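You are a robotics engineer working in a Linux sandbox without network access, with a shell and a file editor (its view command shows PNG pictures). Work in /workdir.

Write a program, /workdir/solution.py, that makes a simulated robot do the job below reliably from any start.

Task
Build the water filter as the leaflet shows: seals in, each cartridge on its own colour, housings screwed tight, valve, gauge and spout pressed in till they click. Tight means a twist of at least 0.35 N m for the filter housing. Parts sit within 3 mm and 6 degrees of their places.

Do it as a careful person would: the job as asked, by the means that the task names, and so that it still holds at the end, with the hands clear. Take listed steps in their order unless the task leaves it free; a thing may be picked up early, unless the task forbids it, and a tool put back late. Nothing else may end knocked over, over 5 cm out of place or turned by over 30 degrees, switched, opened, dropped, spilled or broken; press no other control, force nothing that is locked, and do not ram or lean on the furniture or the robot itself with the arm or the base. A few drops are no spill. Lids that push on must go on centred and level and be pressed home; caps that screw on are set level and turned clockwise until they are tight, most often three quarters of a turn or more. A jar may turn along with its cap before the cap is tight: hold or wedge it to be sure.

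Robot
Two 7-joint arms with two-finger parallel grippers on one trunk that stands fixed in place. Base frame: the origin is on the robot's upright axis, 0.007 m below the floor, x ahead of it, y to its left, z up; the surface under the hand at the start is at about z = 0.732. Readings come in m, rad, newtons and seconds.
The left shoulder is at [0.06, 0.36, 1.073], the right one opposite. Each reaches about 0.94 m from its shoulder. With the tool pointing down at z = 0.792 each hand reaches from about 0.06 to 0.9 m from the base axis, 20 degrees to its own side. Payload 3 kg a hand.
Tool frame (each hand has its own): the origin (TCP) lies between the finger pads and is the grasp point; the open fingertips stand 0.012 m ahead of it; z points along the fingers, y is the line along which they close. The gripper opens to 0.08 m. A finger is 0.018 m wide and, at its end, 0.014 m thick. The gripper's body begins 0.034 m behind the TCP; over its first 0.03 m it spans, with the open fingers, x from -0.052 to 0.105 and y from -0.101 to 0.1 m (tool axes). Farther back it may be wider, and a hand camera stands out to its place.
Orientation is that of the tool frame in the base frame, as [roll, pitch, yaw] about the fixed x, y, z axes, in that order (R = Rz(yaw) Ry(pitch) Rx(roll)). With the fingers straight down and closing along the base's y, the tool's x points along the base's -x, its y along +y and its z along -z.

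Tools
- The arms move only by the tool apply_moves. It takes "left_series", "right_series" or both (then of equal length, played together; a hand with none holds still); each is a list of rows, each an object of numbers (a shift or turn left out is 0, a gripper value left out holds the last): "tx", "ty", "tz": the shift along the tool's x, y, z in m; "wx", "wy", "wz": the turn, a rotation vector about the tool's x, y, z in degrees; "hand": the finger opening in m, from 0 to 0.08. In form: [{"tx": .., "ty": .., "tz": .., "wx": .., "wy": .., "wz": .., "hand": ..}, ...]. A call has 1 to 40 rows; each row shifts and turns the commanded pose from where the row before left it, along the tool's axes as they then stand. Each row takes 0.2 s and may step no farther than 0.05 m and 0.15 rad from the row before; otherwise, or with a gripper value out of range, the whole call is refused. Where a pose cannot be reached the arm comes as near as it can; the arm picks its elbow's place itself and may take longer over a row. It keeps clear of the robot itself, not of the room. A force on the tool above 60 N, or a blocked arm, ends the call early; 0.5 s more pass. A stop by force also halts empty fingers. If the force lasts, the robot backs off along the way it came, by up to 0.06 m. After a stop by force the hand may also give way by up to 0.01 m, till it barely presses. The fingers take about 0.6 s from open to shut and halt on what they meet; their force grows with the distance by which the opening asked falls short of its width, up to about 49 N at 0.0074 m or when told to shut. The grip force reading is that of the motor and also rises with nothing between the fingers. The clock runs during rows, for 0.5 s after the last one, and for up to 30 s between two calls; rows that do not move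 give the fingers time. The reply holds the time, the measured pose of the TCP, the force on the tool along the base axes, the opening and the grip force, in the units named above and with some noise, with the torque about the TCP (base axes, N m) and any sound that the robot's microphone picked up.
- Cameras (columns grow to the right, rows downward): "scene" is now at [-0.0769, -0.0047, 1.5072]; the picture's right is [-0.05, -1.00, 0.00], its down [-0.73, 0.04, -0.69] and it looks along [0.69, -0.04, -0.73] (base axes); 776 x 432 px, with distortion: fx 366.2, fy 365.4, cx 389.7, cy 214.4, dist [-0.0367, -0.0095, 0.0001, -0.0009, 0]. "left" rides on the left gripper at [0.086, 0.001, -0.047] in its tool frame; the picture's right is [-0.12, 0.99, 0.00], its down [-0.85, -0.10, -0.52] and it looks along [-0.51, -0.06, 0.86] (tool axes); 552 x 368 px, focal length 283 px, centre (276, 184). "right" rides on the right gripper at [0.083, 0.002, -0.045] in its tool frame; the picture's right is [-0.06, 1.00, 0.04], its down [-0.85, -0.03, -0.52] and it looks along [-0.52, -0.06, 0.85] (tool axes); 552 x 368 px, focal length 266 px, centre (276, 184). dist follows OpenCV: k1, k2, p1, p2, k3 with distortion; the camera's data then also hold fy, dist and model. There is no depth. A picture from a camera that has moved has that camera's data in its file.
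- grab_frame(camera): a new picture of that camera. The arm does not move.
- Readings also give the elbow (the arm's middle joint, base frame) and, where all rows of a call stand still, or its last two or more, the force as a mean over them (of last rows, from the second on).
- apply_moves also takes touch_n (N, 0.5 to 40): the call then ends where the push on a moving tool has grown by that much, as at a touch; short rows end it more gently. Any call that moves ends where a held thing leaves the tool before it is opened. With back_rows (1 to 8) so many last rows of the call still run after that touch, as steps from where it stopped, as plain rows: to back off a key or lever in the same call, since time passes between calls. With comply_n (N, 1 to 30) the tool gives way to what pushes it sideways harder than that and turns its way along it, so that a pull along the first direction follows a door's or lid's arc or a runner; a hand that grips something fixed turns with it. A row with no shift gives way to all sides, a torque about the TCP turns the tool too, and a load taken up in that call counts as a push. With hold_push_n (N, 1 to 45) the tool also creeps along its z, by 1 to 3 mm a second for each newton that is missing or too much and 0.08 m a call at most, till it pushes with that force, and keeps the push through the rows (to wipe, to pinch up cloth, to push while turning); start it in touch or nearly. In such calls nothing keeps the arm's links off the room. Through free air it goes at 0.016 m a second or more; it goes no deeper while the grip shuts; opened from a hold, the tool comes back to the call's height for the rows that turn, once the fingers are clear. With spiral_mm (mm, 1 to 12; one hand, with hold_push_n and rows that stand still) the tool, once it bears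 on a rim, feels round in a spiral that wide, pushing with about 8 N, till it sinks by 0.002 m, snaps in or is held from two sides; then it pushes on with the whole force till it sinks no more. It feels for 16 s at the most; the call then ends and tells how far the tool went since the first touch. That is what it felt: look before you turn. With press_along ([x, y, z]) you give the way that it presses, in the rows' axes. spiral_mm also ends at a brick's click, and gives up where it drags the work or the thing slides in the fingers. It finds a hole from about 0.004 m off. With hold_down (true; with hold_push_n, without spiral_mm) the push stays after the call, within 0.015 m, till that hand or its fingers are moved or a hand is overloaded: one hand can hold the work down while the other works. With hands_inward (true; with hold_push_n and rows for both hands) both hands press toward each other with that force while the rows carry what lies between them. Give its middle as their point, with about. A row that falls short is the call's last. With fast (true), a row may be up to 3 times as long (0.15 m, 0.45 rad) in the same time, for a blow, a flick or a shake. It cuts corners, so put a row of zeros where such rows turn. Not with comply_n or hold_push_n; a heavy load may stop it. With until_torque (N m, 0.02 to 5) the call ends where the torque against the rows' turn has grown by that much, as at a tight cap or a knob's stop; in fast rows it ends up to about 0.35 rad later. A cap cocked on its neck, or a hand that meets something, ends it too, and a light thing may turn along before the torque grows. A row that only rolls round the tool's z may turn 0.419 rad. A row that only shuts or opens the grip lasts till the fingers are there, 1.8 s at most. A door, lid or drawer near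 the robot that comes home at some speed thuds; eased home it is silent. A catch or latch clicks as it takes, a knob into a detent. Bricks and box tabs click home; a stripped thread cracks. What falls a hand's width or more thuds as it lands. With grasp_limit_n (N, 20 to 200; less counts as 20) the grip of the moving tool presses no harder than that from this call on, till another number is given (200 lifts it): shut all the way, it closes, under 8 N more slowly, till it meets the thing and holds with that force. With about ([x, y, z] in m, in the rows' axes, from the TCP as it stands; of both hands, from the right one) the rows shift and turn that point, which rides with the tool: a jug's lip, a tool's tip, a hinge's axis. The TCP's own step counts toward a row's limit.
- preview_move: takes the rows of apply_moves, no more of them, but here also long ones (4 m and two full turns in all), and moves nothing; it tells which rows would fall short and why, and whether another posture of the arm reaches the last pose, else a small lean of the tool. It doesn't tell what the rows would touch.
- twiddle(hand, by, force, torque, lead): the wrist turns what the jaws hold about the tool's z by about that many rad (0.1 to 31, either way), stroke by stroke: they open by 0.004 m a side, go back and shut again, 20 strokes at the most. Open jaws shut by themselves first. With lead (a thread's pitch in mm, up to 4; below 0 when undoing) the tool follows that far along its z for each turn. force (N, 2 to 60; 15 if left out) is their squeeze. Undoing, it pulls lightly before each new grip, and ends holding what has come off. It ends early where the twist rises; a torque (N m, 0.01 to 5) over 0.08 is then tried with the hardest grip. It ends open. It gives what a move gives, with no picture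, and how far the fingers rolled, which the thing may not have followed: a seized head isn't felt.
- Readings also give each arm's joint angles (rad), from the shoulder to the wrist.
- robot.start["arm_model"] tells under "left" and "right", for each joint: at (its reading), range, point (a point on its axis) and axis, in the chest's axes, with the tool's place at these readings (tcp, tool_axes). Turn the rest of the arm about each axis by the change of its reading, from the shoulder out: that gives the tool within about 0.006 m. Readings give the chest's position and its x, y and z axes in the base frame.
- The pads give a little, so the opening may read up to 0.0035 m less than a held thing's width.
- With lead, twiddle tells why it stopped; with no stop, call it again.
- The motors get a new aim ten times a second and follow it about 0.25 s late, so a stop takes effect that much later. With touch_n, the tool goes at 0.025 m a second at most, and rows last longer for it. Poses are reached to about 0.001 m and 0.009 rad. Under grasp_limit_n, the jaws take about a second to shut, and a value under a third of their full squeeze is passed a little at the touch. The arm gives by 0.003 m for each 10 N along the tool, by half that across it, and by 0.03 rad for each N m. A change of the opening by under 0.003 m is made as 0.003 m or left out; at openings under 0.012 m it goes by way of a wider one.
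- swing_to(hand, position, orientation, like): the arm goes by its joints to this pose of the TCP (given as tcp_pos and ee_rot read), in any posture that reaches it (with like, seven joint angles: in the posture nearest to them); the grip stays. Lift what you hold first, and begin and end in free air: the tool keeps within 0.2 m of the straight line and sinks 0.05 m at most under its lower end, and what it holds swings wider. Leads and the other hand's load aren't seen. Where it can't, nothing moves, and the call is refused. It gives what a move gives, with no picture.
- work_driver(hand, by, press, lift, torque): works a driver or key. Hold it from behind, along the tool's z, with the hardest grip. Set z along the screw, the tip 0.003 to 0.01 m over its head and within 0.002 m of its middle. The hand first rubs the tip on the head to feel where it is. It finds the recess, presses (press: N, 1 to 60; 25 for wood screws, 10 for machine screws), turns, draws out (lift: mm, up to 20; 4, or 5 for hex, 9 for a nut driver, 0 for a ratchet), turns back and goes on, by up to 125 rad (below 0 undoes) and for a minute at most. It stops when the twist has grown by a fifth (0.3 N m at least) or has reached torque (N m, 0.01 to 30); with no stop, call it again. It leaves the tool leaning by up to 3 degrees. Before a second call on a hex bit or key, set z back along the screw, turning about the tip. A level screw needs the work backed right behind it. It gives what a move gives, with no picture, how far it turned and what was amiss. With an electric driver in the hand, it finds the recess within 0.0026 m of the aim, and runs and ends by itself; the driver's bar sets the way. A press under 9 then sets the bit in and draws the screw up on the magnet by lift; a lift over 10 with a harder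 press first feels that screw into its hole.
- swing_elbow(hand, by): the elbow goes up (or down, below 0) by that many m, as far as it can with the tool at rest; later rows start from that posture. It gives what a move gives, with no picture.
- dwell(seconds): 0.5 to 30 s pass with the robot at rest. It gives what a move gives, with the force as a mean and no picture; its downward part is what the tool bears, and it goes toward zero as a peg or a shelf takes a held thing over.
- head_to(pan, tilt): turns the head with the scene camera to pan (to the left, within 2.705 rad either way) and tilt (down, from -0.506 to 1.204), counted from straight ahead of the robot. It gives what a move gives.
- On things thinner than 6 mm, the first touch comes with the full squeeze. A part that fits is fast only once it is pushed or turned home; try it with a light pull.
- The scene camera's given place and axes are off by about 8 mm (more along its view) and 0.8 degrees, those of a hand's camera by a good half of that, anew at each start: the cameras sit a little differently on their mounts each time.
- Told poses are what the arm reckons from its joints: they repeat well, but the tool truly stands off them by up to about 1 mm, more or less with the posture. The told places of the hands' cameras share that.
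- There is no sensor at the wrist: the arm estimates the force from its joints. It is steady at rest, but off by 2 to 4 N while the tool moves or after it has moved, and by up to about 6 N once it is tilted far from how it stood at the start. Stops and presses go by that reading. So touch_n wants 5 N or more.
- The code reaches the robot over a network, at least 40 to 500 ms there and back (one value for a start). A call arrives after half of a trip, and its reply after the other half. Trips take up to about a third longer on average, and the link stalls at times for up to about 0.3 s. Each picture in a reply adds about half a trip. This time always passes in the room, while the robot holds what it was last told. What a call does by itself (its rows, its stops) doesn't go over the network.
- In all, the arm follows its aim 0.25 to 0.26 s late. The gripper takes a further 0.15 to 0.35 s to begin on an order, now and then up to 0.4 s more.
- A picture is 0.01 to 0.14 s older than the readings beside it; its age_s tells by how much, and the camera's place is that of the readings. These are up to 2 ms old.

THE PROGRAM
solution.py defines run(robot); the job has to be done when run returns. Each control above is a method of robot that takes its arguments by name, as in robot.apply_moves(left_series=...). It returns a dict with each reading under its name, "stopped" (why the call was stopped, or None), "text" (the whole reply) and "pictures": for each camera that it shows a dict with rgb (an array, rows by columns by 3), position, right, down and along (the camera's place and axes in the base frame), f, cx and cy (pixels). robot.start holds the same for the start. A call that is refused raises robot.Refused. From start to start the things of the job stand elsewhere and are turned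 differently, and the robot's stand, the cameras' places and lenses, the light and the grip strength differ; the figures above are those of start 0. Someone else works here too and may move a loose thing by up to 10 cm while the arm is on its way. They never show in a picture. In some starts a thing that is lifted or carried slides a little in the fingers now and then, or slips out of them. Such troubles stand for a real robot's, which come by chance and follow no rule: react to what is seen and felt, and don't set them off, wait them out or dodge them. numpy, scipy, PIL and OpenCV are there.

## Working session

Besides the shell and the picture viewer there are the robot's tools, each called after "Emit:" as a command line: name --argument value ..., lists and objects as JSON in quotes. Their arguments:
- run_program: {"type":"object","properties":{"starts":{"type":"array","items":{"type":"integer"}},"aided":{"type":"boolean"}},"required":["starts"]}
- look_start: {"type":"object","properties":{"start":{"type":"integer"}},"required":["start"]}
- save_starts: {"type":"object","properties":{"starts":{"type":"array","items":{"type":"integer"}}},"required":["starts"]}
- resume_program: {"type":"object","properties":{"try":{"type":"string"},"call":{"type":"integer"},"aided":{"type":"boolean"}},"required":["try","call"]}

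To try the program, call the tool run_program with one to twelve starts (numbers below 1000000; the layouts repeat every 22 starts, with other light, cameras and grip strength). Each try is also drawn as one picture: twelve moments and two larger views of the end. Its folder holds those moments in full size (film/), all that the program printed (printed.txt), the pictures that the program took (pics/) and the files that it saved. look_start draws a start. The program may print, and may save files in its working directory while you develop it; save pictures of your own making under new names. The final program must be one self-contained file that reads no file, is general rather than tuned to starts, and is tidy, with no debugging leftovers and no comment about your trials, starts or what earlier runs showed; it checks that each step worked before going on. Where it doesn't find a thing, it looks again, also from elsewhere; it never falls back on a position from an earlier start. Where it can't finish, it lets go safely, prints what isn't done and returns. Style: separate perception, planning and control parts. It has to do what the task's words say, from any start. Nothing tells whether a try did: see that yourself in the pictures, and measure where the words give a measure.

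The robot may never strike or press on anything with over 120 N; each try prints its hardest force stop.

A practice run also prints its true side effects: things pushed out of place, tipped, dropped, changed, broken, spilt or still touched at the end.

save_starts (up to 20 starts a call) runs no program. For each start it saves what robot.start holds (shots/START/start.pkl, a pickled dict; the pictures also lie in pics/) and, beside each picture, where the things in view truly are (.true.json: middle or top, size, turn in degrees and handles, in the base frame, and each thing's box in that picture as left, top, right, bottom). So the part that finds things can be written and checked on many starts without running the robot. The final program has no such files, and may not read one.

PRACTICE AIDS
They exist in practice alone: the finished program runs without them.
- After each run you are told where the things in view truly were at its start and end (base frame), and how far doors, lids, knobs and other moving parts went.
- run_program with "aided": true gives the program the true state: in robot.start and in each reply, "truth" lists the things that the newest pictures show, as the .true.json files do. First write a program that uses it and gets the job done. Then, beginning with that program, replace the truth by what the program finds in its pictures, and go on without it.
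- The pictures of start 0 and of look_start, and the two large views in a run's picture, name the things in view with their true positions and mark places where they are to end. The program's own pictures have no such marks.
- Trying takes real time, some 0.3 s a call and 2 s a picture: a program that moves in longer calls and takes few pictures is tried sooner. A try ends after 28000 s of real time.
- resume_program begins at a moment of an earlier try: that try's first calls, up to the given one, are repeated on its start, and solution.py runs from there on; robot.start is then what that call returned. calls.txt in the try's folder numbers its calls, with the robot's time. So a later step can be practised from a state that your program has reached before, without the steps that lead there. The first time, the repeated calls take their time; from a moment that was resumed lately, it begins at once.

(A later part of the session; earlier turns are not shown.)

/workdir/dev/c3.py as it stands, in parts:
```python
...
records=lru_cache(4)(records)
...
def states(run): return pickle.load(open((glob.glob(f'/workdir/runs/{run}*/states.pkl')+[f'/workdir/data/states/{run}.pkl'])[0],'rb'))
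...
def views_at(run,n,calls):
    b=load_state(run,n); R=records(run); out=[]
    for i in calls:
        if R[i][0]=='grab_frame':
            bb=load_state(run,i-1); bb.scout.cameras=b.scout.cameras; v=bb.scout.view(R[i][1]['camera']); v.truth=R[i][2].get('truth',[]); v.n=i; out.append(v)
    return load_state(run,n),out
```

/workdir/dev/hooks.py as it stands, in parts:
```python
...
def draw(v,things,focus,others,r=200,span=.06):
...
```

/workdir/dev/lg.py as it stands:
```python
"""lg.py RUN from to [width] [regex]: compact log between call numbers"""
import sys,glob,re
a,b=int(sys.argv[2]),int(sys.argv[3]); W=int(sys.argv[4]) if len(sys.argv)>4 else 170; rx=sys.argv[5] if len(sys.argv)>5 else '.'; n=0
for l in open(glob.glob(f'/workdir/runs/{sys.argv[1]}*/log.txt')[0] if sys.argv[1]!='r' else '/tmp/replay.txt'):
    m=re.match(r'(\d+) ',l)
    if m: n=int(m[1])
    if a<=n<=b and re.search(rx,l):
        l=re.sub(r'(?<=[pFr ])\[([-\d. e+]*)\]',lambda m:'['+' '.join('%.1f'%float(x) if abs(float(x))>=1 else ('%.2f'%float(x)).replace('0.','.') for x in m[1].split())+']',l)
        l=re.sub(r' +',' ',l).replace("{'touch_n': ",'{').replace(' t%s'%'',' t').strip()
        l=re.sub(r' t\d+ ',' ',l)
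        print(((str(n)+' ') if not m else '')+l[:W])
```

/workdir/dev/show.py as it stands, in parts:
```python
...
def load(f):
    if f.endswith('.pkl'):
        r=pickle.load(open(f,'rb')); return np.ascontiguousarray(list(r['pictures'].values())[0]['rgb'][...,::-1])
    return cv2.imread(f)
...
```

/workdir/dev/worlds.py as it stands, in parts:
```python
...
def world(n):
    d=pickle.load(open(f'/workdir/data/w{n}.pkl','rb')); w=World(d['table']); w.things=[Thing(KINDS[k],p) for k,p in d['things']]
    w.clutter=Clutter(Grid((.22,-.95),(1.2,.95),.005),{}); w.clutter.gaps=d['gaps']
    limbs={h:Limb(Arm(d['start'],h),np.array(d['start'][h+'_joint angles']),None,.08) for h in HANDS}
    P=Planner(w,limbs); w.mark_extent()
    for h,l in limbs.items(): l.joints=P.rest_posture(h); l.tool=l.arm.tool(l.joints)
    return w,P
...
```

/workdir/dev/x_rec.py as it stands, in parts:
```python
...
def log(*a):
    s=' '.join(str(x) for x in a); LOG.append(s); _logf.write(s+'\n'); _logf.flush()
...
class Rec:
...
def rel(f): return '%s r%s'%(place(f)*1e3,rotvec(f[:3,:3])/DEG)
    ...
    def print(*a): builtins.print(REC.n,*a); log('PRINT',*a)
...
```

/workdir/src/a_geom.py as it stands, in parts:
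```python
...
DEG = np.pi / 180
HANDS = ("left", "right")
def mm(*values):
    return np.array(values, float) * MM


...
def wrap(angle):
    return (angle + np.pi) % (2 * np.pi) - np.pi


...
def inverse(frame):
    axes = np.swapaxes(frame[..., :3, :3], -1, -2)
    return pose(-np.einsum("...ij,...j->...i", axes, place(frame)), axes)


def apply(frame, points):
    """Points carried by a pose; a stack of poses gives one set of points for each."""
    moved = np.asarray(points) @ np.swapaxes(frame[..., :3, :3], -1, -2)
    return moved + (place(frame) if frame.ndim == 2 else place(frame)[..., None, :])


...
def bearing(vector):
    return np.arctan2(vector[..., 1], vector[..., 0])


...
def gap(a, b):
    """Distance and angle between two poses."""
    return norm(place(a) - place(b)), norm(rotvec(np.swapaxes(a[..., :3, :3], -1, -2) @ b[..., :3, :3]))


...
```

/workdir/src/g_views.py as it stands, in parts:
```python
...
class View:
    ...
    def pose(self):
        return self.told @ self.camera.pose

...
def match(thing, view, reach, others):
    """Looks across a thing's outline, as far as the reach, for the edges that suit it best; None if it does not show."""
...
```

```bash
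cd /workdir; dmesg 2>/dev/null | grep -i "killed process" | tail -4 | cut -c1-200; cat runs/039_start15/printed.txt | tail -3;  python dev/lg.py 039_start15 372 400 200 | tail -6; python dev/lg.py 039_start21 255 400 200 | tail -4; python dev/lg.py 039_start15 0 400 300 'above|60 N|too'; echo;  python dev/lg.py 039_start19 436 500 220 | grep -v swing
```

```text
97 seal at the white spigot: the seal slipped out of the fingers
377 l swing p[484.3 320.9 1146.8] F[2.0 1.7 -4.3] T[0.18 0.15 0.19] w65.9 q[ 0.47 -0.14 -0.12 2.05 -0.51 1.74 -0.37]
378 l swing p[300.0 499.9 1168.9] F[.70 1.5 -1.5] T[-0.15 -0.05 -0.06] w65.9 q[-0.06 -0.98 -0.31 2.57 -0.26 1.52 -0.22]
379 r swing p[562.4 -32.4 976.4] F[.20 1.9 -.90] T[-0.05 0.04 -0.15] w65.2 q[ 0.16 0.36 0.37 1.86 0.19 1.1 -2.65]
380 r swing p[451.4 53.0 944.3] F[.60 .40 1.0] T[ 0.14 0.12 -0.1 ] w65.2 q[ 0.48 0.24 0.34 2.13 -0.11 0.79 -2.85]
381 pic right
381 refresh base moved [-.36 .44 .00] 0.0deg sup 0.71 like 0.94 TE [.40 -.81 .85] yaw 19.0 tilt 0
261 r swing p[471.0 -17.2 973.8] F[.20 -.70 .80] T[ 0. -0.16 -0.05] w65.5 q[ 0.38 0.18 0.24 2.09 0.28 1.08 -2.1 ]
262 r swing p[404.9 62.2 940.7] F[.10 -2.2 .90] T[ 0.24 -0.16 -0.08] w65.5 q[ 0.49 0.18 0.4 2.22 -0.11 0.75 -2.78]
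263 pic right
263 refresh base moved [-1.3 -.40 .00] 0.3deg sup 0.74 like 0.93 TE [.42 .10 .65] yaw 80.0 tilt 0
46 r rows22 {8.0} p[450.1 -127.1 741.0] F[.10 .90 1.5] T[ 0.04 0.04 -0.18] w22.0 ["stopped in row 14 (right hand): F changed by as much as was asked; the commanded pose now lies on the row's line, as far along as the tool got"]
47 r rows12 {8.0} p[450.0 -127.2 741.0] F[.20 .20 1.8] T[ 0.08 0.08 -0.13] w22.0 ["stopped in row 4 (right hand): F changed by as much as was asked; the commanded pose now lies on the row's line, as far along as the tool got"]
97 r swing p[508.5 26.1 841.8] F[.80 -.10 1.0] T[ 0.01 0.04 -0.15] w0.0 ['stopped (right hand): the held thing left the tool; the commanded pose is now the measured one'] q[ 0.39 0.5 0.31 2.06 -0.24 0.62 -2.42]
138 l rows2 {8.0} p[490.3 84.6 782.9] F[-1.4 .50 -.60] T[-0.02 -0.18 0. ] w15.8 ['stopped in row 2 (left hand): F passed its limit at 60 N (the readings are from after the stop); the commanded pose is now the measured one']
210 r rows24 {8.0} p[532.6 80.4 843.3] F[.40 .10 1.8] T[0.03 0.12 0.06] w40.0 ["stopped in row 23 (right hand): F changed by as much as was asked; the commanded pose now lies on the row's line, as far along as the tool got"]
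211 r rows6 {8.0} p[532.1 80.4 843.1] F[.70 -.40 1.8] T[0.14 0.18 0.02] w40.0 ["stopped in row 5 (right hand): F changed by as much as was asked; the commanded pose now lies on the row's line, as far along as the tool got"]
237 l rows24 {8.0} p[452.1 52.5 843.4] F[-.60 1.9 -.50] T[-0.26 -0.12 -0.07] w40.0 ["stopped in row 21 (left hand): F changed by as much as was asked; the commanded pose now lies on the row's line, as far along as the tool got"]
238 l rows6 {8.0} p[451.6 52.6 843.4] F[.10 1.3 .00] T[-0.14 -0.06 0.02] w40.0 ["stopped in row 4 (left hand): F changed by as much as was asked; the commanded pose now lies on the row's line, as far along as the tool got"]
257 l rows24 {8.0} p[614.3 107.0 843.0] F[-1.3 .50 -.80] T[-0.08 -0.1 -0.06] w38.9 ["stopped in row 23 (left hand): F changed by as much as was asked; the commanded pose now lies on the row's line, as far along as the tool got"]
258 l rows6 {8.0} p[614.4 106.9 843.0] F[-1.2 .30 -1.2] T[-0.12 -0.13 -0.08] w38.5 ["stopped in row 4 (left hand): F changed by as much as was asked; the commanded pose now lies on the row's line, as far along as the tool got"]
292 r rows11 {8.0} p[535.7 71.9 834.9] F[-1.8 6.7 -4.2] T[ 0.19 0.05 -0.65] w56.2 ["stopped in row 9 (right hand): F changed by as much as was asked; the commanded pose now lies on the row's line, as far along as the tool got"]
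293 r rows5 {8.0} p[535.6 71.5 834.9] F[-2.8 6.0 -1.4] T[ 0.16 -0.03 -0.72] w56.2 ["stopped in row 5 (right hand): F changed by as much as was asked; the commanded pose now lies on the row's line, as far along as the tool got"]
371 l rows11 {8.0} p[451.0 50.3 884.9] F[.90 3.4 -1.0] T[ 0.07 -0.2 0.16] w55.8 ["stopped in row 10 (left hand): F changed by as much as was asked; the commanded pose now lies on the row's line, as far along as the tool got"]
372 l rows5 {8.0} p[451.0 50.3 884.9] F[1.5 3.3 -.70] T[ 0.07 -0.19 0.18] w55.8 ["stopped in row 4 (left hand): F changed by as much as was asked; the commanded pose now lies on the row's line, as far along as the tool got"]

437 pic left
437 refresh base moved [.11 -.17 .00] 0.0deg sup 0.71 like 0.60 TE [-.27 -.22 .45] yaw 118.0 tilt 0
438 l rows2 {8.0} p[741.3 -87.8 870.5] F[.90 1.3 .30] T[-0.23 -0.09 0.01] w66.2
439 l grip 0 p[740.8 -88.6 870.4] F[1.2 1.4 -.10] T[-0.42 -0.15 -0.05] w56.2
440 l rows24 p[773.9 56.9 871.3] F[-.60 -7.4 .90] T[ 0.14 -0.17 0.01] w56.2
441 l grip 66 p[773.9 56.7 871.3] F[1.0 .30 .40] T[ 0.04 -0.23 0.06] w65.9
442 l rows2 p[769.2 48.1 929.5] F[1.8 .30 -1.2] T[-0.03 0.07 0. ] w65.9
446 pic right
449 pic right
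452 pic right
457 pic left
460 pic left
463 pic left
463 refresh base moved [-1.1 .52 .00] 0.1deg sup 0.11 like 0.11 TE [43.0 4.9 .45] yaw 120.0 tilt 0
463 PRINT valve: the base is not where it was
465 pic left
467 pic left
469 pic left
471 pic left
473 pic left
475 pic left
477 pic left
479 pic left
481 pic left
483 pic left
485 pic left
488 pic right
490 pic right
492 pic right
494 pic right
496 pic right
496 found base 0.02 [760.3 68.7 749.2]
496 found base 0.18 [805.5 82.0 749.2]
496 refresh base moved [-.10 -.71 .00] 0.5deg sup 0.12 like 0.15 TE [43.0 5.7 .45] yaw 120.0 tilt 0
496 PRINT valve: the base is not where it was
500 pic left
```

```bash
cd /workdir; cat > /tmp/g5.py <<'E'
exec(open('/workdir/dev/c3.py').read())
for d in sorted(glob.glob('/workdir/runs/03[2-9]*')):
    run=os.path.basename(d)
    if not os.path.exists(d+'/rec.pkl'): continue
    try: R=records(run)
    except Exception as e: continue
    for n in range(2,len(R)-25):
        nm,k,r=R[n]
        if nm=='apply_moves' and len(k)==1 and not isinstance(r,str):
            h=list(k)[0][:-7]; rows=list(k.values())[0]
            if len(rows)>7 and 'tx' in rows[0] and abs(rows[0]['tz']+.004)<.0012 and r[h+'_width']>.02 and R[n-1][1].get(h+'_series')==[{'hand':0.0}]:
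                P=[pose(x[h+'_tcp_pos'],Rotation.from_euler('xyz',x[h+'_ee_rot']).as_matrix()) for x in (R[n-1][2],r)]; M=P[1]@inverse(P[0])
                def tb(rng):
                    for i in rng:
                        if R[i][0]=='grab_frame':
                            t=[t for t in R[i][2]['truth'] if 'base' in t['name']]
                            if t: return t[0]
                a,b=tb(range(n,0,-1)),tb(range(n,len(R)))
                print(run,n,'w%.0f'%(r[h+'_width']*1e3),'hand turn %.0f'%(bearing(M[:3,0])/DEG),'base turn %.0f'%(wrap((b['yaw']-a['yaw'])*DEG)/DEG),'shift %.0f'%(1e3*gap(*P)[0]),'miss',(apply(M,np.array(a['centre']))-b['centre'])*1e3, r[h+'_contact_force'],r[h+'_ft_torque'])
E
OMP_NUM_THREADS=1 python /tmp/g5.py; python dev/lg.py 039_start19 0 436 200 'until_torque|=====' | sed -n 7,24p
```

```text
034_start16 57 w70 hand turn 69 base turn 65 shift 57 miss [ 1.73  1.79 -0.51] [1.1, 1.4, -1.6] [-0.05, -0.24, -0.08]
034_start7 874 w57 hand turn -64 base turn -61 shift 93 miss [-1.43 -1.49 -0.06] [-5.0, 0.2, 0.8] [-0.15, -0.18, 0.17]
037_start9 442 w56 hand turn -16 base turn -15 shift 40 miss [-0.17 -0.03 -0.05] [13.5, -5.4, -0.1] [-0.07, 0.1, -0.43]
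038_start31 494 w57 hand turn -132 base turn -129 shift 98 miss [-0.7   0.59  0.05] [-2.6, 0.5, -0.7] [0.44, 0.93, 1.12]
039_start14 453 w57 hand turn -1 base turn -1 shift 68 miss [-0.54 -0.02  0.1 ] [-0.5, -2.1, 1.6] [-0.17, -0.01, 0.0]
039_start19 440 w56 hand turn 94 base turn -2 shift 149 miss [-32.52  -2.53   0.79] [-0.6, -7.4, 0.9] [0.14, -0.17, 0.01]
039_start20 58 w22 hand turn -1 base turn -5 shift 172 miss [-9.    2.28 -1.09] [0.0, 14.0, 0.1] [-0.78, -0.09, -0.09]
216 ===== housing at the black spigot
248 r rows9 {'until_torque': 0.7} p[741.4 -89.1 874.5] F[-3.1 .00 4.4] T[-0.22 0.38 -0.04] w56.2
254 r rows9 {'until_torque': 0.7} p[741.1 -89.0 873.2] F[-7.1 -1.1 4.4] T[-0.07 0.13 -0.14] w56.9
260 r rows9 {'until_torque': 0.7} p[741.3 -88.9 871.4] F[-6.6 -.60 3.1] T[ 0. 0.24 -0.04] w56.9
266 r rows12 {'until_torque': 0.45} p[743.2 -90.5 870.7] F[-5.5 -4.4 16.0] T[-0.14 0.63 -0.01] w57.2
270 r rows12 {'until_torque': 0.45} p[742.5 -90.6 870.4] F[-6.7 -4.1 15.3] T[-0.19 0.32 -0.08] w57.2
274 r rows12 {'until_torque': 0.45} p[742.4 -90.1 870.1] F[2.0 2.0 .20] T[-0.08 0.48 -0.78] w57.2 ['stopped in row 11 (right hand): the torque grew by the amount asked; the commanded pose is now the m
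278 r rows9 {'until_torque': 0.7} p[741.8 -90.3 870.1] F[-3.6 .00 2.2] T[-0.06 0.95 -0.39] w57.2 ['stopped in row 3 (right hand): the torque grew by the amount asked; the commanded pose is now the mea
285 ===== housing at the white spigot
336 r rows9 {'until_torque': 0.7} p[782.5 -164.4 874.6] F[-8.8 -1.3 3.2] T[-0.15 0.09 -0.15] w56.9
342 r rows9 {'until_torque': 0.7} p[782.7 -164.3 873.3] F[-8.1 -1.6 3.1] T[0.01 0.19 0.01] w57.2
348 r rows9 {'until_torque': 0.7} p[782.6 -164.4 871.8] F[-6.2 -1.4 2.4] T[-0.2 0.47 -0.14] w57.2
354 r rows12 {'until_torque': 0.45} p[784.1 -165.0 871.2] F[-2.0 -1.3 11.8] T[ 0.07 0.52 -0.09] w56.9
358 r rows12 {'until_torque': 0.45} p[783.7 -165.4 870.9] F[-5.8 -3.2 11.4] T[-0.16 0.54 0. ] w56.9
362 r rows12 {'until_torque': 0.45} p[783.6 -165.7 870.6] F[.60 -.40 1.1] T[-0.02 1.31 -0.19] w56.9 ['stopped in row 11 (right hand): the torque grew by the amount asked; the commanded pose is now the
366 r rows9 {'until_torque': 0.7} p[783.3 -166.0 870.4] F[.20 -1.1 -1.5] T[ 0.08 -0.57 -0.19] w56.5 ['stopped in row 3 (right hand): the torque grew by the amount asked; the commanded pose is now the 
373 ===== housing at the orange spigot
401 l rows9 {'until_torque': 0.7} p[701.4 -13.5 873.5] F[-2.8 2.4 2.5] T[-0.05 0.15 0.17] w57.2
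```

```bash
cd /workdir; python dev/lg.py 039_start12 630 676 300 | grep -v "swing\|pic "; python dev/lg.py 039_start12 676 1100 220 'PRINT|=====|in_seat|relocate|pick|spiral'
```

```text
630 l rows1 p[402.8 3.0 799.8] F[.60 -.60 -.40] T[-0.02 0.03 -0.08] w33.3
631 l rows1 p[402.8 2.9 799.7] F[-.40 1.1 7.7] T[ 0.05 0.03 -0.08] w33.3
632 l rows1 p[402.8 2.9 799.7] F[-1.1 .50 14.3] T[ 0.05 0.03 -0.08] w33.3
633 l rows1 p[402.6 2.9 799.6] F[.50 1.0 19.3] T[ 0.11 0.03 -0.06] w33.3
634 l rows1 p[402.7 3.0 799.6] F[-1.3 .70 26.4] T[ 0.12 0.1 -0.08] w33.3
635 l rows1 p[402.6 3.1 799.5] F[.10 -.30 30.4] T[ 0.1 0.02 -0.06] w33.3
636 l rows1 p[402.6 3.5 798.6] F[2.2 -1.9 33.7] T[ 0.17 -0.06 0. ] w33.3 ['heard: snap']
637 l rows1 p[402.7 3.4 798.6] F[.60 -2.2 -.70] T[-0.12 -0.36 -0.04] w33.3
638 l grip 42 p[402.8 3.3 798.7] F[-.60 -1.3 -1.3] T[ 0.02 -0.13 -0.04] w42.2
639 l rows2 p[382.3 5.2 855.3] F[1.1 -1.5 -3.4] T[ 0.04 0.02 -0.01] w42.2
643 refresh base moved [.04 -.19 .00] 0.0deg sup 0.82 like 0.83 TE [-.04 .19 .45] yaw -93.0 tilt 0
643 refresh gauge moved [-.10 -.27 .42] 1.0deg sup 0.72 like 0.86 [-42.7 -44.5 28.4] r[-.79 -.54 .03] TE [.02 .22 -.45] yaw -93.0 tilt 0
643 ===== spout
651 found spout 0.27 [735.3 -447.5 816.0]
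651 relocate spout moved [.29 -.49 .00] 1.0deg TE [-.32 .22 -1.2] yaw -90.0 tilt 3
651 pick ['right tilt 15 w9 cost 0.6', None]
652 r grip 27 p[750.7 -317.7 935.2] F[-.90 1.0 -1.7] T[-0.07 -0.36 0.14] w26.9
654 refresh spout moved [.08 .17 .00] 0.2deg sup 0.37 like 0.54 TE [-.40 .05 -1.2] yaw -90.0 tilt 3
655 r rows2 {8.0} p[735.3 -419.4 867.8] F[-.80 .30 .30] T[-0.12 -0.04 0.09] w26.9
656 r grip 0 p[735.1 -419.2 867.8] F[-.70 .10 .70] T[0.01 0.15 0.04] w8.6
657 r rows5 p[735.8 -419.6 937.2] F[-.60 1.5 -1.9] T[-0.04 0.05 0.05] w8.6
663 refresh base moved [.19 .63 .00] 0.0deg sup 0.70 like 0.65 TE [-.23 -.44 .45] yaw -93.0 tilt 0
663 load slid [-.31 .02 -.04] r[-.01 -4.1 .32] in base [105.8 -44.4 100.3] r[-.03 4.1 -.46] sup [.27 .45 .70 .61] d [.31 .20] TE [.12 -4.6 .57] yaw -93.0 tilt 1 | base 8 -0.46 0.45] yaw -93.0 tilt 0
664 r rows3 {12.0} p[396.1 -155.2 909.9] F[.30 1.2 -1.8] T[-0.07 0.21 0.25] w8.6
666 refresh base moved [.33 .03 .00] 0.1deg sup 0.73 like 0.82 TE [-.15 -.49 .45] yaw -93.0 tilt 0
666 load slid [-.08 -.01 -.05] r[-.00 -2.3 .08] in base [110.4 -42.9 48.8] r[.26 2.2 -.15] sup [.07 .42 .70 .60] d [.34 .20] TE [-.04 -6.6 3.0] yaw -93.0 tilt 5 | base 6 -0.44 0.45] yaw -93.0 tilt 0
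667 r rows2 {12.0} p[395.2 -154.3 910.5] F[1.2 .40 -2.8] T[-0.09 0.22 0.11] w8.6
669 refresh base moved [.32 -.02 .00] 0.1deg sup 0.67 like 0.73 TE [-.16 -.42 .45] yaw -93.0 tilt 0
669 load slid [.14 -.00 -.07] r[-.00 .01 .05] in base [114.6 -44.6 49.6] r[-.18 .02 .21] sup [.07 .40 .70 .55] d [.35 .20] TE [.02 -6.3 2.1] yaw -92.0 tilt 7 | base 9 -0.41 0.45] yaw -93.0 tilt 0
670 r rows12 {8.0} p[395.3 -155.5 893.9] F[.20 -1.5 1.2] T[ 0.19 -0.05 0.33] w8.6
671 r grip 17 p[395.4 -154.3 893.7] F[-.10 -.50 .60] T[ 0.11 -0.12 0.1 ] w16.6
672 r rows2 p[395.8 -132.4 949.8] F[1.1 .20 -1.6] T[0.11 0.18 0.08] w16.6
675 refresh base moved [.23 -.06 .00] 0.0deg sup 0.71 like 0.75 TE [-.05 -.34 .45] yaw -93.0 tilt 0
675 refresh spout moved [-.63 -.13 .00] 1.5deg sup 0.13 like 0.12 [115.1 -45.8 30.0] r[-.20 .04 1.6] TE [-19.5 -82.8 -101.3] yaw -28.0 tilt 93
675 PRINT spout: the spout is not where it was
706 in_seat 0.04 [111.5 -47.0 27.0] r[4.4 5.2 157.6] TE [-34.5 -134.2 -99.2] yaw -28.0 tilt 93
712 relocate spout moved [-13.3 -81.8 .00] 177.3deg TE [-3.5 1.3 -.17] yaw -28.0 tilt 93
712 ===== spout
720 relocate spout moved [-1.9 .36 .00] 0.1deg TE [-1.7 .91 -.17] yaw -28.0 tilt 93
720 pick ['right tilt 90 w9 cost 9.2', None]
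771 PRINT spout: the spout is not where it was
804 in_seat 0.03 [113.7 -44.5 26.3] r[-1.9 1.1 26.8] TE [-45.5 53.3 -96.8] yaw 28.0 tilt 93
811 relocate spout moved [-9.3 52.2 .00] 115.7deg TE [.25 -2.6 -.17] yaw 28.0 tilt 93
811 ===== spout
820 relocate spout moved [.96 -.96 .00] 0.7deg TE [-.71 -1.6 -.17] yaw 28.0 tilt 93
820 pick ['right tilt 73 w9 cost 8.8', None]
856 r rows3 {'hold_push_n': 8, 'spiral_mm': 3.0} p[393.2 -142.0 914.4] F[.10 -.70 5.1] T[-0.06 -0.29 0.27] w7.7 ['the right tool went since the first touch: [-0.0013, 0.0021, -0.0007]']
874 r rows3 {'hold_push_n': 8, 'spiral_mm': 3.0} p[399.4 -142.1 914.1] F[-.50 1.9 7.0] T[0.38 0. 0.41] w7.4 ['the right tool went since the first touch: [0.0026, 0.0004, -0.0005]']
892 r rows3 {'hold_push_n': 8, 'spiral_mm': 3.0} p[400.6 -142.7 913.5] F[-1.1 .50 5.2] T[0.26 0.11 0.24] w7.7 ['the right tool went since the first touch: [0.0025, 0.0003, -0.0006]']
901 r rows3 {'hold_push_n': 8, 'spiral_mm': 3.0} p[401.7 -139.1 913.2] F[-.80 1.6 6.3] T[ 0.2 -0.19 0.26] w7.7 ['the right tool went since the first touch: [0.0028, -0.0005, -0.0005]']
916 PRINT spout: the spout is not where it was
947 in_seat 0.04 [116.6 -46.4 31.1] r[2.4 -6.2 -107.0] TE [-79.6 -91.9 -102.8] yaw 154.0 tilt 93
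955 relocate spout moved [-72.5 -78.9 .00] 115.3deg TE [-2.5 1.2 -.17] yaw 154.0 tilt 93
955 ===== spout
963 relocate spout moved [-2.2 .80 .00] 1.6deg TE [-.22 .49 -.17] yaw 154.0 tilt 93
963 pick ['right tilt 78 w18 cost 2.4', 'right tilt 78 w18 cost 13.3']
986 relocate spout moved [-1.8 -1.8 .00] 0.8deg TE [-1.6 1.3 -.36] yaw -72.0 tilt 92
986 pick ['right tilt 73 w9 cost 7.1', None]
1018 PRINT spout: the spout is not where it was
1048 in_seat 0.03 [112.8 -43.4 33.4] r[-.39 1.6 -.60] TE [28.5 -61.9 -91.9] yaw -20.0 tilt 102
1057 relocate spout moved [.00 .00 .00] 0.0deg TE [57.9 -94.0 11.8] yaw -20.0 tilt 102
1064 relocate spout moved [.00 .00 .00] 0.0deg TE [282.8 47.3 11.8] yaw -20.0 tilt 102
1071 relocate spout moved [.00 .00 .00] 0.0deg TE [9.9 -58.4 11.8] yaw -20.0 tilt 102
1080 relocate spout moved [.00 .00 .00] 0.0deg TE [7.0 433.6 11.8] yaw -20.0 tilt 102
1087 relocate spout moved [.00 .00 .00] 0.0deg TE [-164.1 -631.4 11.8] yaw -20.0 tilt 102
1087 ===== spout
1087 PRINT spout: no spout can be seen
```

```bash
cd /workdir/dev; cat b2.py b3.py; OMP_NUM_THREADS=1 DRAW=663,669 ONLY=663,669 SPAN=.1 python b2.py 039_start12
```

```text
"""b2.py RUN...: measure_load on all recorded occasions; error of the load against the base"""
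exec(open('/workdir/dev/c3.py').read())
import re
E={}
for run in A:
    R=records(run); n=0; calls=[]
    for l in open(glob.glob(f'/workdir/runs/{run}*/log.txt')[0]):
        m=re.match(r'(\d+) ',l); n=int(m[1]) if m else n
        if 'load slid' in l: calls.append(n)
    for n in calls:
        if os.environ.get('ONLY') and str(n) not in os.environ['ONLY'].split(','): continue
        watched=R[n-1][0]=='grab_frame'; b=load_state(run,n-1-watched); hand=R[n][1]['camera']; l=b.rig.limbs[hand]; w=b.world
        try: V=b.scout.measure_load(hand,watched)
        except Failure as f: print(run,n,f); continue
        REC.truth=R[n][2]['truth']+(R[n-1][2]['truth'] if watched else [])
        g=lambda t: np.array([float(x) for x in tr(t).split('[')[1].split(']')[0].split()]) if tr(t) else np.zeros(3)
        e=g(l.load)-g(w.base); E.setdefault(l.load.kind.name.split()[-1],[]).append(norm(e[:2]))
        if norm(e[:2])>1.8: print(run,n,l.load.kind.name,'rel',e,'load',g(l.load),np.array([[support(t,[v],w.things) for v in V] for t in (l.load,w.base)]).ravel())
for k,v in E.items(): print(k,len(v),np.percentile(v,(50,90,100)))
"""measure_load on the spout; errors in the spout's frame"""
exec(open('/workdir/dev/c3.py').read())
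import re
exec(os.environ.get('PRE',''))
allE=[]
for run in A or '032_start24 033_start22 033_start25 034_start7 037_start5 038_start6 038_start8 038_start10 038_start31'.split():
    R=records(run); n=0; calls=[]
    for l in open(glob.glob(f'/workdir/runs/{run}*/log.txt')[0]):
        m=re.match(r'(\d+) ',l); n=int(m[1]) if m else n
        if 'load slid' in l: calls.append(n)
    out=[]
    for n in calls:
        watched=R[n-1][0]=='grab_frame'; S=states(run)[n-1-watched]; hand=R[n][1]['camera']
        if S['things'][S['limbs'][hand][3]][0]!='spout': continue
        b=load_state(run,n-1-watched);  l=b.rig.limbs[hand]; w=b.world
        if out: l.grasp=replace(l.grasp,frame=last)
        V=b.scout.measure_load(hand,watched); last=l.grasp.frame
        REC.truth=R[n][2]['truth']+(R[n-1][2]['truth'] if watched else [])
        g=lambda t: np.array([float(x) for x in tr(t).split('[')[1].split(']')[0].split()]) if tr(t) else np.zeros(3)
        e=(g(l.load)-g(w.base))@l.load.pose[:3,:3]; allE.append(e); out.append('%s tip%s'%(e.round(1),(place(inverse(last))*1e3).round(1)))
    print(run,'turn0' if last[0,0]>0 else 'turn180',*out)
print(np.sqrt(np.mean(np.square(allE),0)),np.abs(allE).max(0))
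039_start12 663 spout rel [-0.06 -4.18  0.12] load [ 0.12 -4.64  0.57] [0.27 0.45 0.7  0.61]
039_start12 669 spout rel [-0.17 -5.87  1.69] load [ 0.02 -6.28  2.14] [0.07 0.4  0.7  0.55]
spout 2 [5.03 5.7  5.87]
```

View /workdir/dev/a.png

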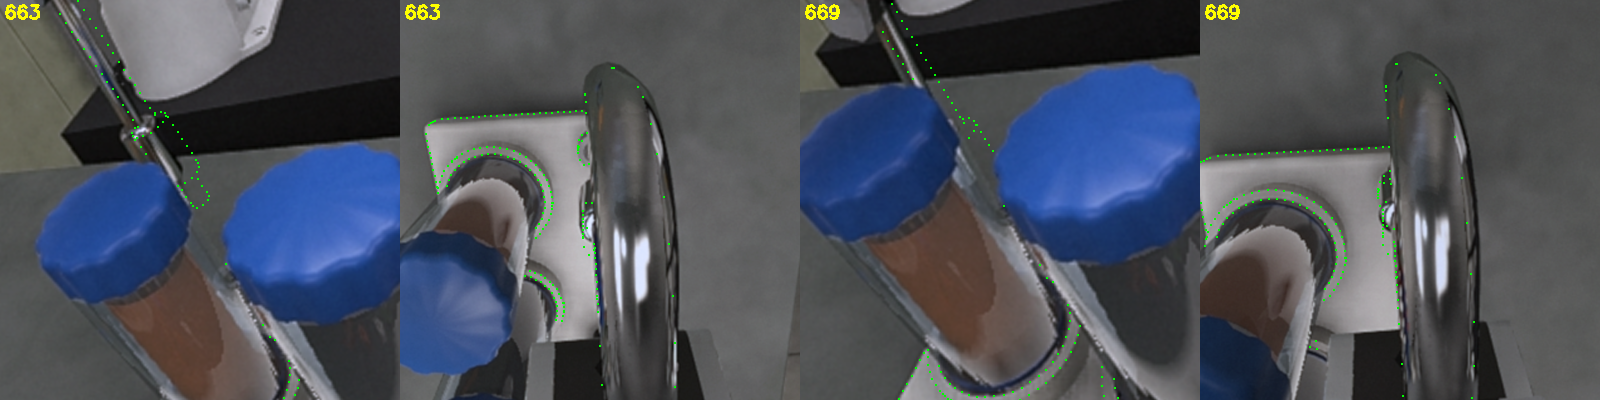

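```bash
cd /workdir/dev; cat > b4.py <<'E'
"""draws the last line-up measurement of the spout's first go in each run"""
exec(open('/workdir/dev/c3.py').read())
import re
L=[]
for run in A:
    R=records(run); n=0; calls=[]
    for l in open(glob.glob(f'/workdir/runs/{run}*/log.txt')[0]):
        m=re.match(r'(\d+) ',l); n=int(m[1]) if m else n
        if 'load slid' in l: calls.append(n)
    k=0
    for n in calls:
        watched=R[n-1][0]=='grab_frame'; S=states(run)[n-1-watched]; hand=R[n][1]['camera']
        if S['things'][S['limbs'][hand][3]][0]!='spout': continue
        k+=1
        if k!=int(os.environ.get('K',2)): continue
        b,V=views_at(run,n,range(n-watched,n+1)); l=b.rig.limbs[hand]
        L+=[draw(v,[],apply(l.load.pose,mm(0,0,30)),b.world.things,r=150,span=.06) for v in (V[0],V[-1])]
        print(run,n,rel(l.grasp.frame))
while len(L)%6: L.append(L[0]*0)
cv2.imwrite('/workdir/dev/a.png',np.vstack([np.hstack(L[i:i+6]) for i in range(0,len(L),6)]))
E
OMP_NUM_THREADS=1 python b4.py 032_start24 033_start22 033_start25 034_start7 037_start5 038_start6 038_start8 038_start10 038_start31 039_start11 039_start14 039_start20
```

```text
032_start24 637 [  0.12  -0.4  128.65] r[-179.69   -1.59    0.59]
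033_start22 662 [  4.62   0.01 124.87] r[-179.61    0.84   -0.46]
033_start25 632 [ -0.43  -0.51 124.85] r[179.89  -1.88   1.65]
034_start7 1103 [  0.39   0.4  127.03] r[173.21   0.46  46.73]
037_start5 642 [  2.65  -0.15 120.98] r[-179.59   -0.47   -2.39]
038_start6 684 [  2.92  -1.82 129.19] r[177.51   2.71  -1.49]
038_start8 883 [  2.18   2.04 124.32] r[ -1.86 179.59  -1.47]
038_start10 642 [  1.13   0.07 124.58] r[   1.12 -179.94    0.04]
038_start31 734 [ -1.55   0.2  127.78] r[  0.51 165.45   0.08]
039_start11 800 [  0.54  -0.01 126.2 ] r[-179.99    0.8     0.41]
039_start14 770 [  0.43   0.03 127.2 ] r[-179.98    0.82    1.34]
039_start20 712 [  0.03   0.01 128.99] r[   0.32 -179.87    0.02]
```

View /workdir/dev/a.png

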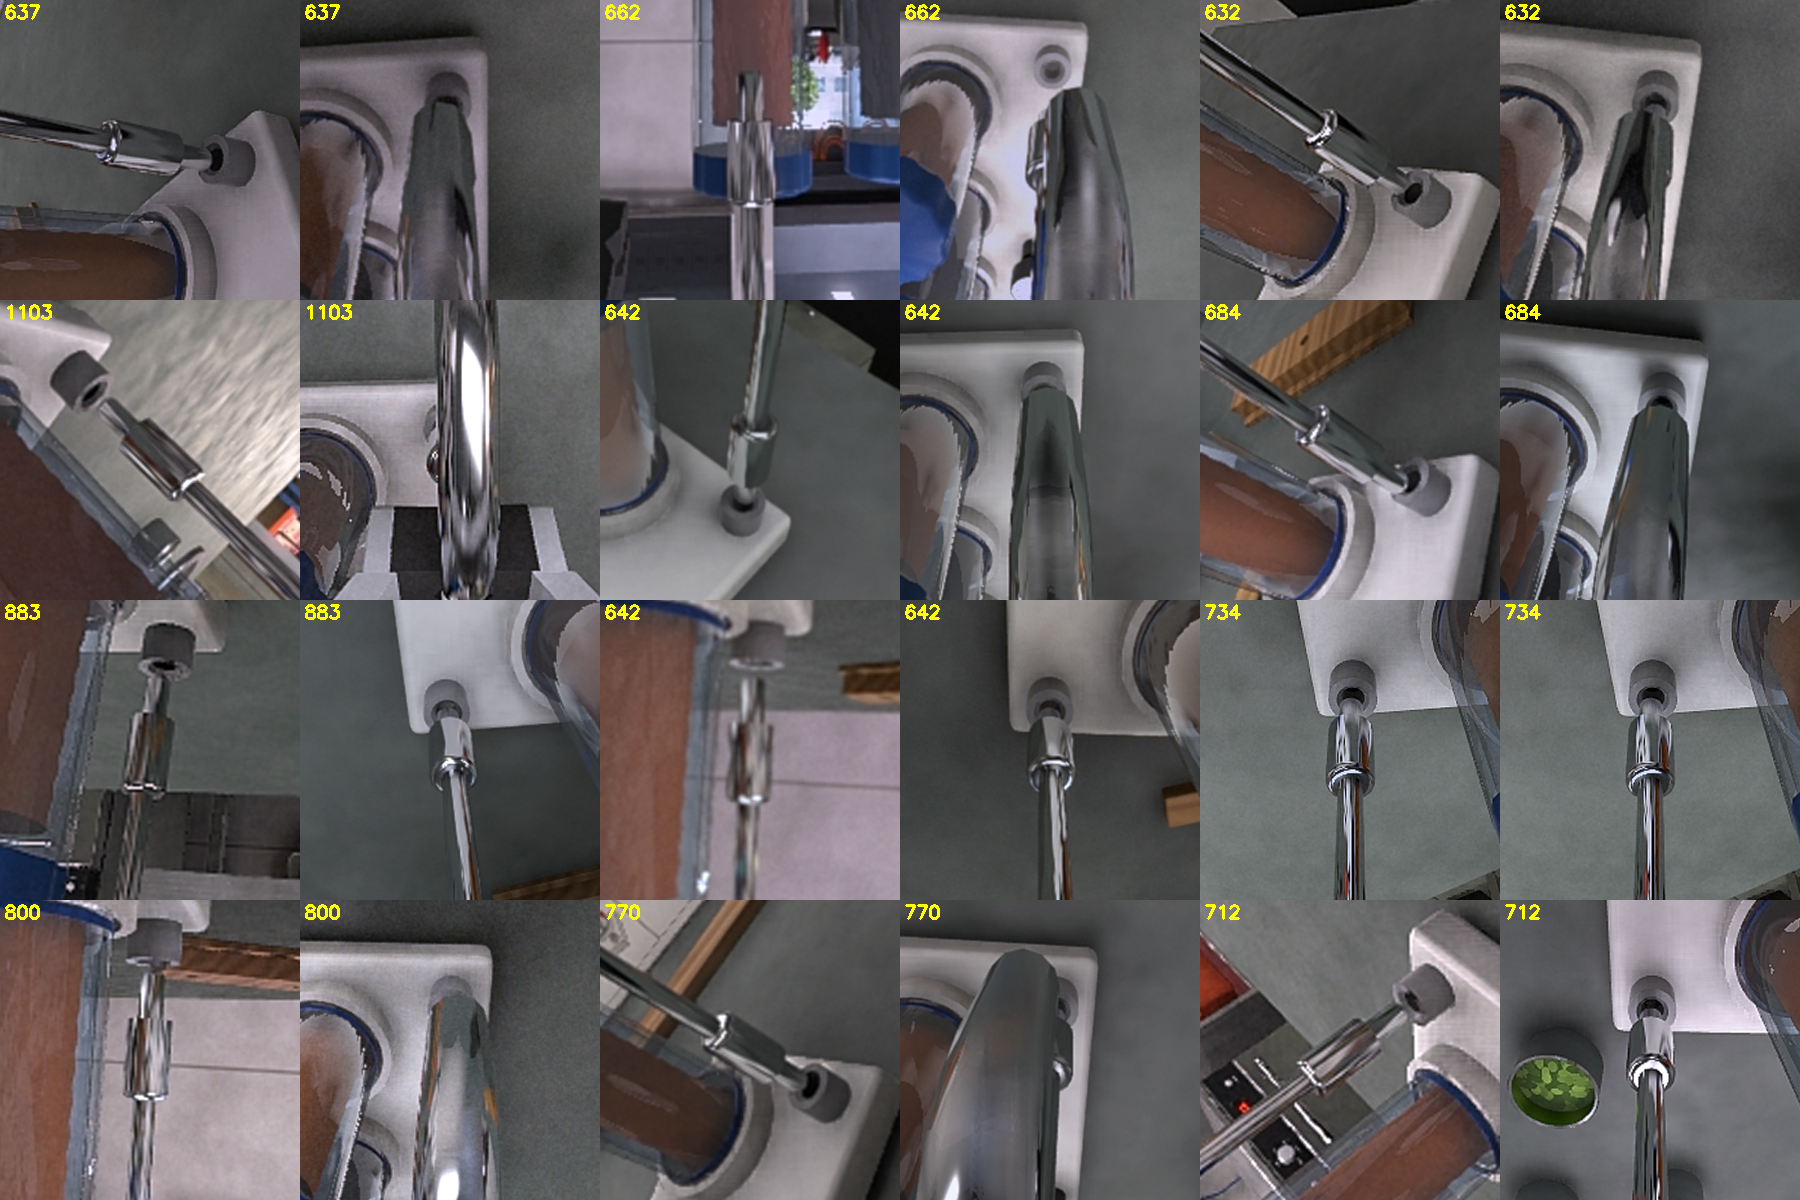

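```bash
cd /workdir/dev; cat > /tmp/g6.py <<'E'
exec(open('/workdir/dev/c3.py').read())
first=True
for run in '032_start24 033_start22 033_start25 034_start7 037_start5 038_start6 038_start8 038_start10 038_start31 039_start11 039_start14 039_start20 039_start12 039_start17'.split():
    R=records(run); S=states(run); last=None; held=False; out=[]
    for n in range(1,len(R)):
        if n not in S: continue
        s=S[n]; h=[h for h in HANDS if s['limbs'][h][3] is not None and s['things'][s['limbs'][h][3]][0]=='spout']
        if R[n][0]=='grab_frame':
            t=[t for t in R[n][2]['truth'] if 'spout' in t['name']]
            if t:
                last=t[0]
                if first: print(last); first=False
                if h: out.append('%s'%((apply(inverse(s['limbs'][h[0]][1]),np.array(last['centre']))-ref)*1e3).round(1))
        if h and not held: ref=apply(inverse(s['limbs'][h[0]][1]),np.array(last['centre'])); out.append('\n   |%d'%n)
        held=bool(h)
    print(run,*[o for i,o in enumerate(out) if i==0 or o!=out[i-1]][:14])
E
OMP_NUM_THREADS=1 python /tmp/g6.py
```

```text
{'name': 'swan neck spout', 'centre': [0.825, -0.148, 0.817], 'size': [0.073, 0.018, 0.156], 'yaw': -97.0, 'tilt': 3, 'foot_top_z': [0.737, 0.896]}
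032_start24 
   |628 [ 0.7 -0.2 -0.1] [ 0.9  0.  -0. ] [0.  0.  0.6] [0.5 0.3 1. ] [ 0.7  0.3 -0.2] [0.7 0.4 0.1]
033_start22 
   |652 [-1.   2.3 -0.2] [-1.3  1.9 -0.2] [-0.7  2.3  0.1] [-1.2  2.5  0.2] [-0.7  1.9  0.3] [-1.   2.   0.3]
033_start25 
   |622 [ 0.2 -1.2  0.3] [ 0.3 -1.5  0.4] [ 0.3 -1.8  0.9] [ 0.5 -1.5  0.6] [-0.2 -1.4  0.2] [ 0.1 -1.4  0.5]
034_start7 
   |1086 [-0.5  0.3  0.6] [-1.2  0.2  0.4] [-0.3  0.7  0.7] [-0.8  0.6  0.2]
037_start5 
   |631 [-0.9  0.5 -0. ] [ 0.3  0.5 -0.1] [-0.3  0.2 -0.4] [-0.4  0.5 -0.3] [ 0.3 -0.2  0. ] [ 0.2 -0.2 -0.5]
038_start6 
   |674 [-0.   0.9  0.6] [-0.4 -0.   0.6] [0.6 0.1 0.3] [ 0.6 -0.2  0.5] [ 0.7 -0.3  0.1] [0.7 0.  0.2] [ 0.6  0.2 -0.1] [ 0.3  0.3 -0.1] [ 0.7 -0.  -0.2] [ 0.6 -0.   0.1] [ 1.5  0.1 -0.6] [ 1.3 -0.7 -0.9] [ 1.7 -0.2 -0.2]
038_start8 
   |874 [ 0.2  0.4 -0.1] [0.  0.2 0.3] [ 0.1  0.7 -0.2] [0.4 0.5 0.3] [ 0.3  0.4 -0.2] [0.5 0.5 0. ]
038_start10 
   |633 [-0.   0.3 -0. ] [-0.7  0.2 -0.5] [-0.1 -0.3 -0.3] [-0.1 -0.4  0.1]
038_start31 
   |727 [-0.5 -0.2 -0.3] [-0.1 -1.  -0.3]
039_start11 
   |791 [-0.5 -1.  -0.4] [-0.7 -1.6 -0.3] [-0.9 -1.3 -1. ] [-0.9 -1.6 -0.5]
039_start14 
   |760 [-0.1 -0.3  0.9] [-0.  -0.1  0.9] [-0.  -0.8  0.3] [ 0.7 -0.2  0. ]
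039_start20 
   |699 [-1.8 -0.1  0.5] [-1.4  0.2  1. ] [-1.7  0.5 -0.2] [-1.7  0.6  0.3]
039_start12 
   |656 [ 0.4  0.1 -0.3] [ 0.3 -0.5 -0.1] [ 0.  -0.3 -0.4] [ 0.6 -0.4 -1.1] [ 0.2 -0.4 -0.5] [ 0.2 -0.4 -0.2] 
   |727 [ 2.9 -1.7  0.7] [ 3.1 -1.8  0.7] [ 2.4 -1.   1.3] [ 2.4 -1.1  1. ] [ 2.6 -1.7  0.5] [ 2.6 -1.9  0.5]
039_start17 
   |579 [1.  0.7 0.2] [ 1.5 -0.2  0.7] [0.4 0.6 0.2] [ 1.1 -0.   0.8]
```

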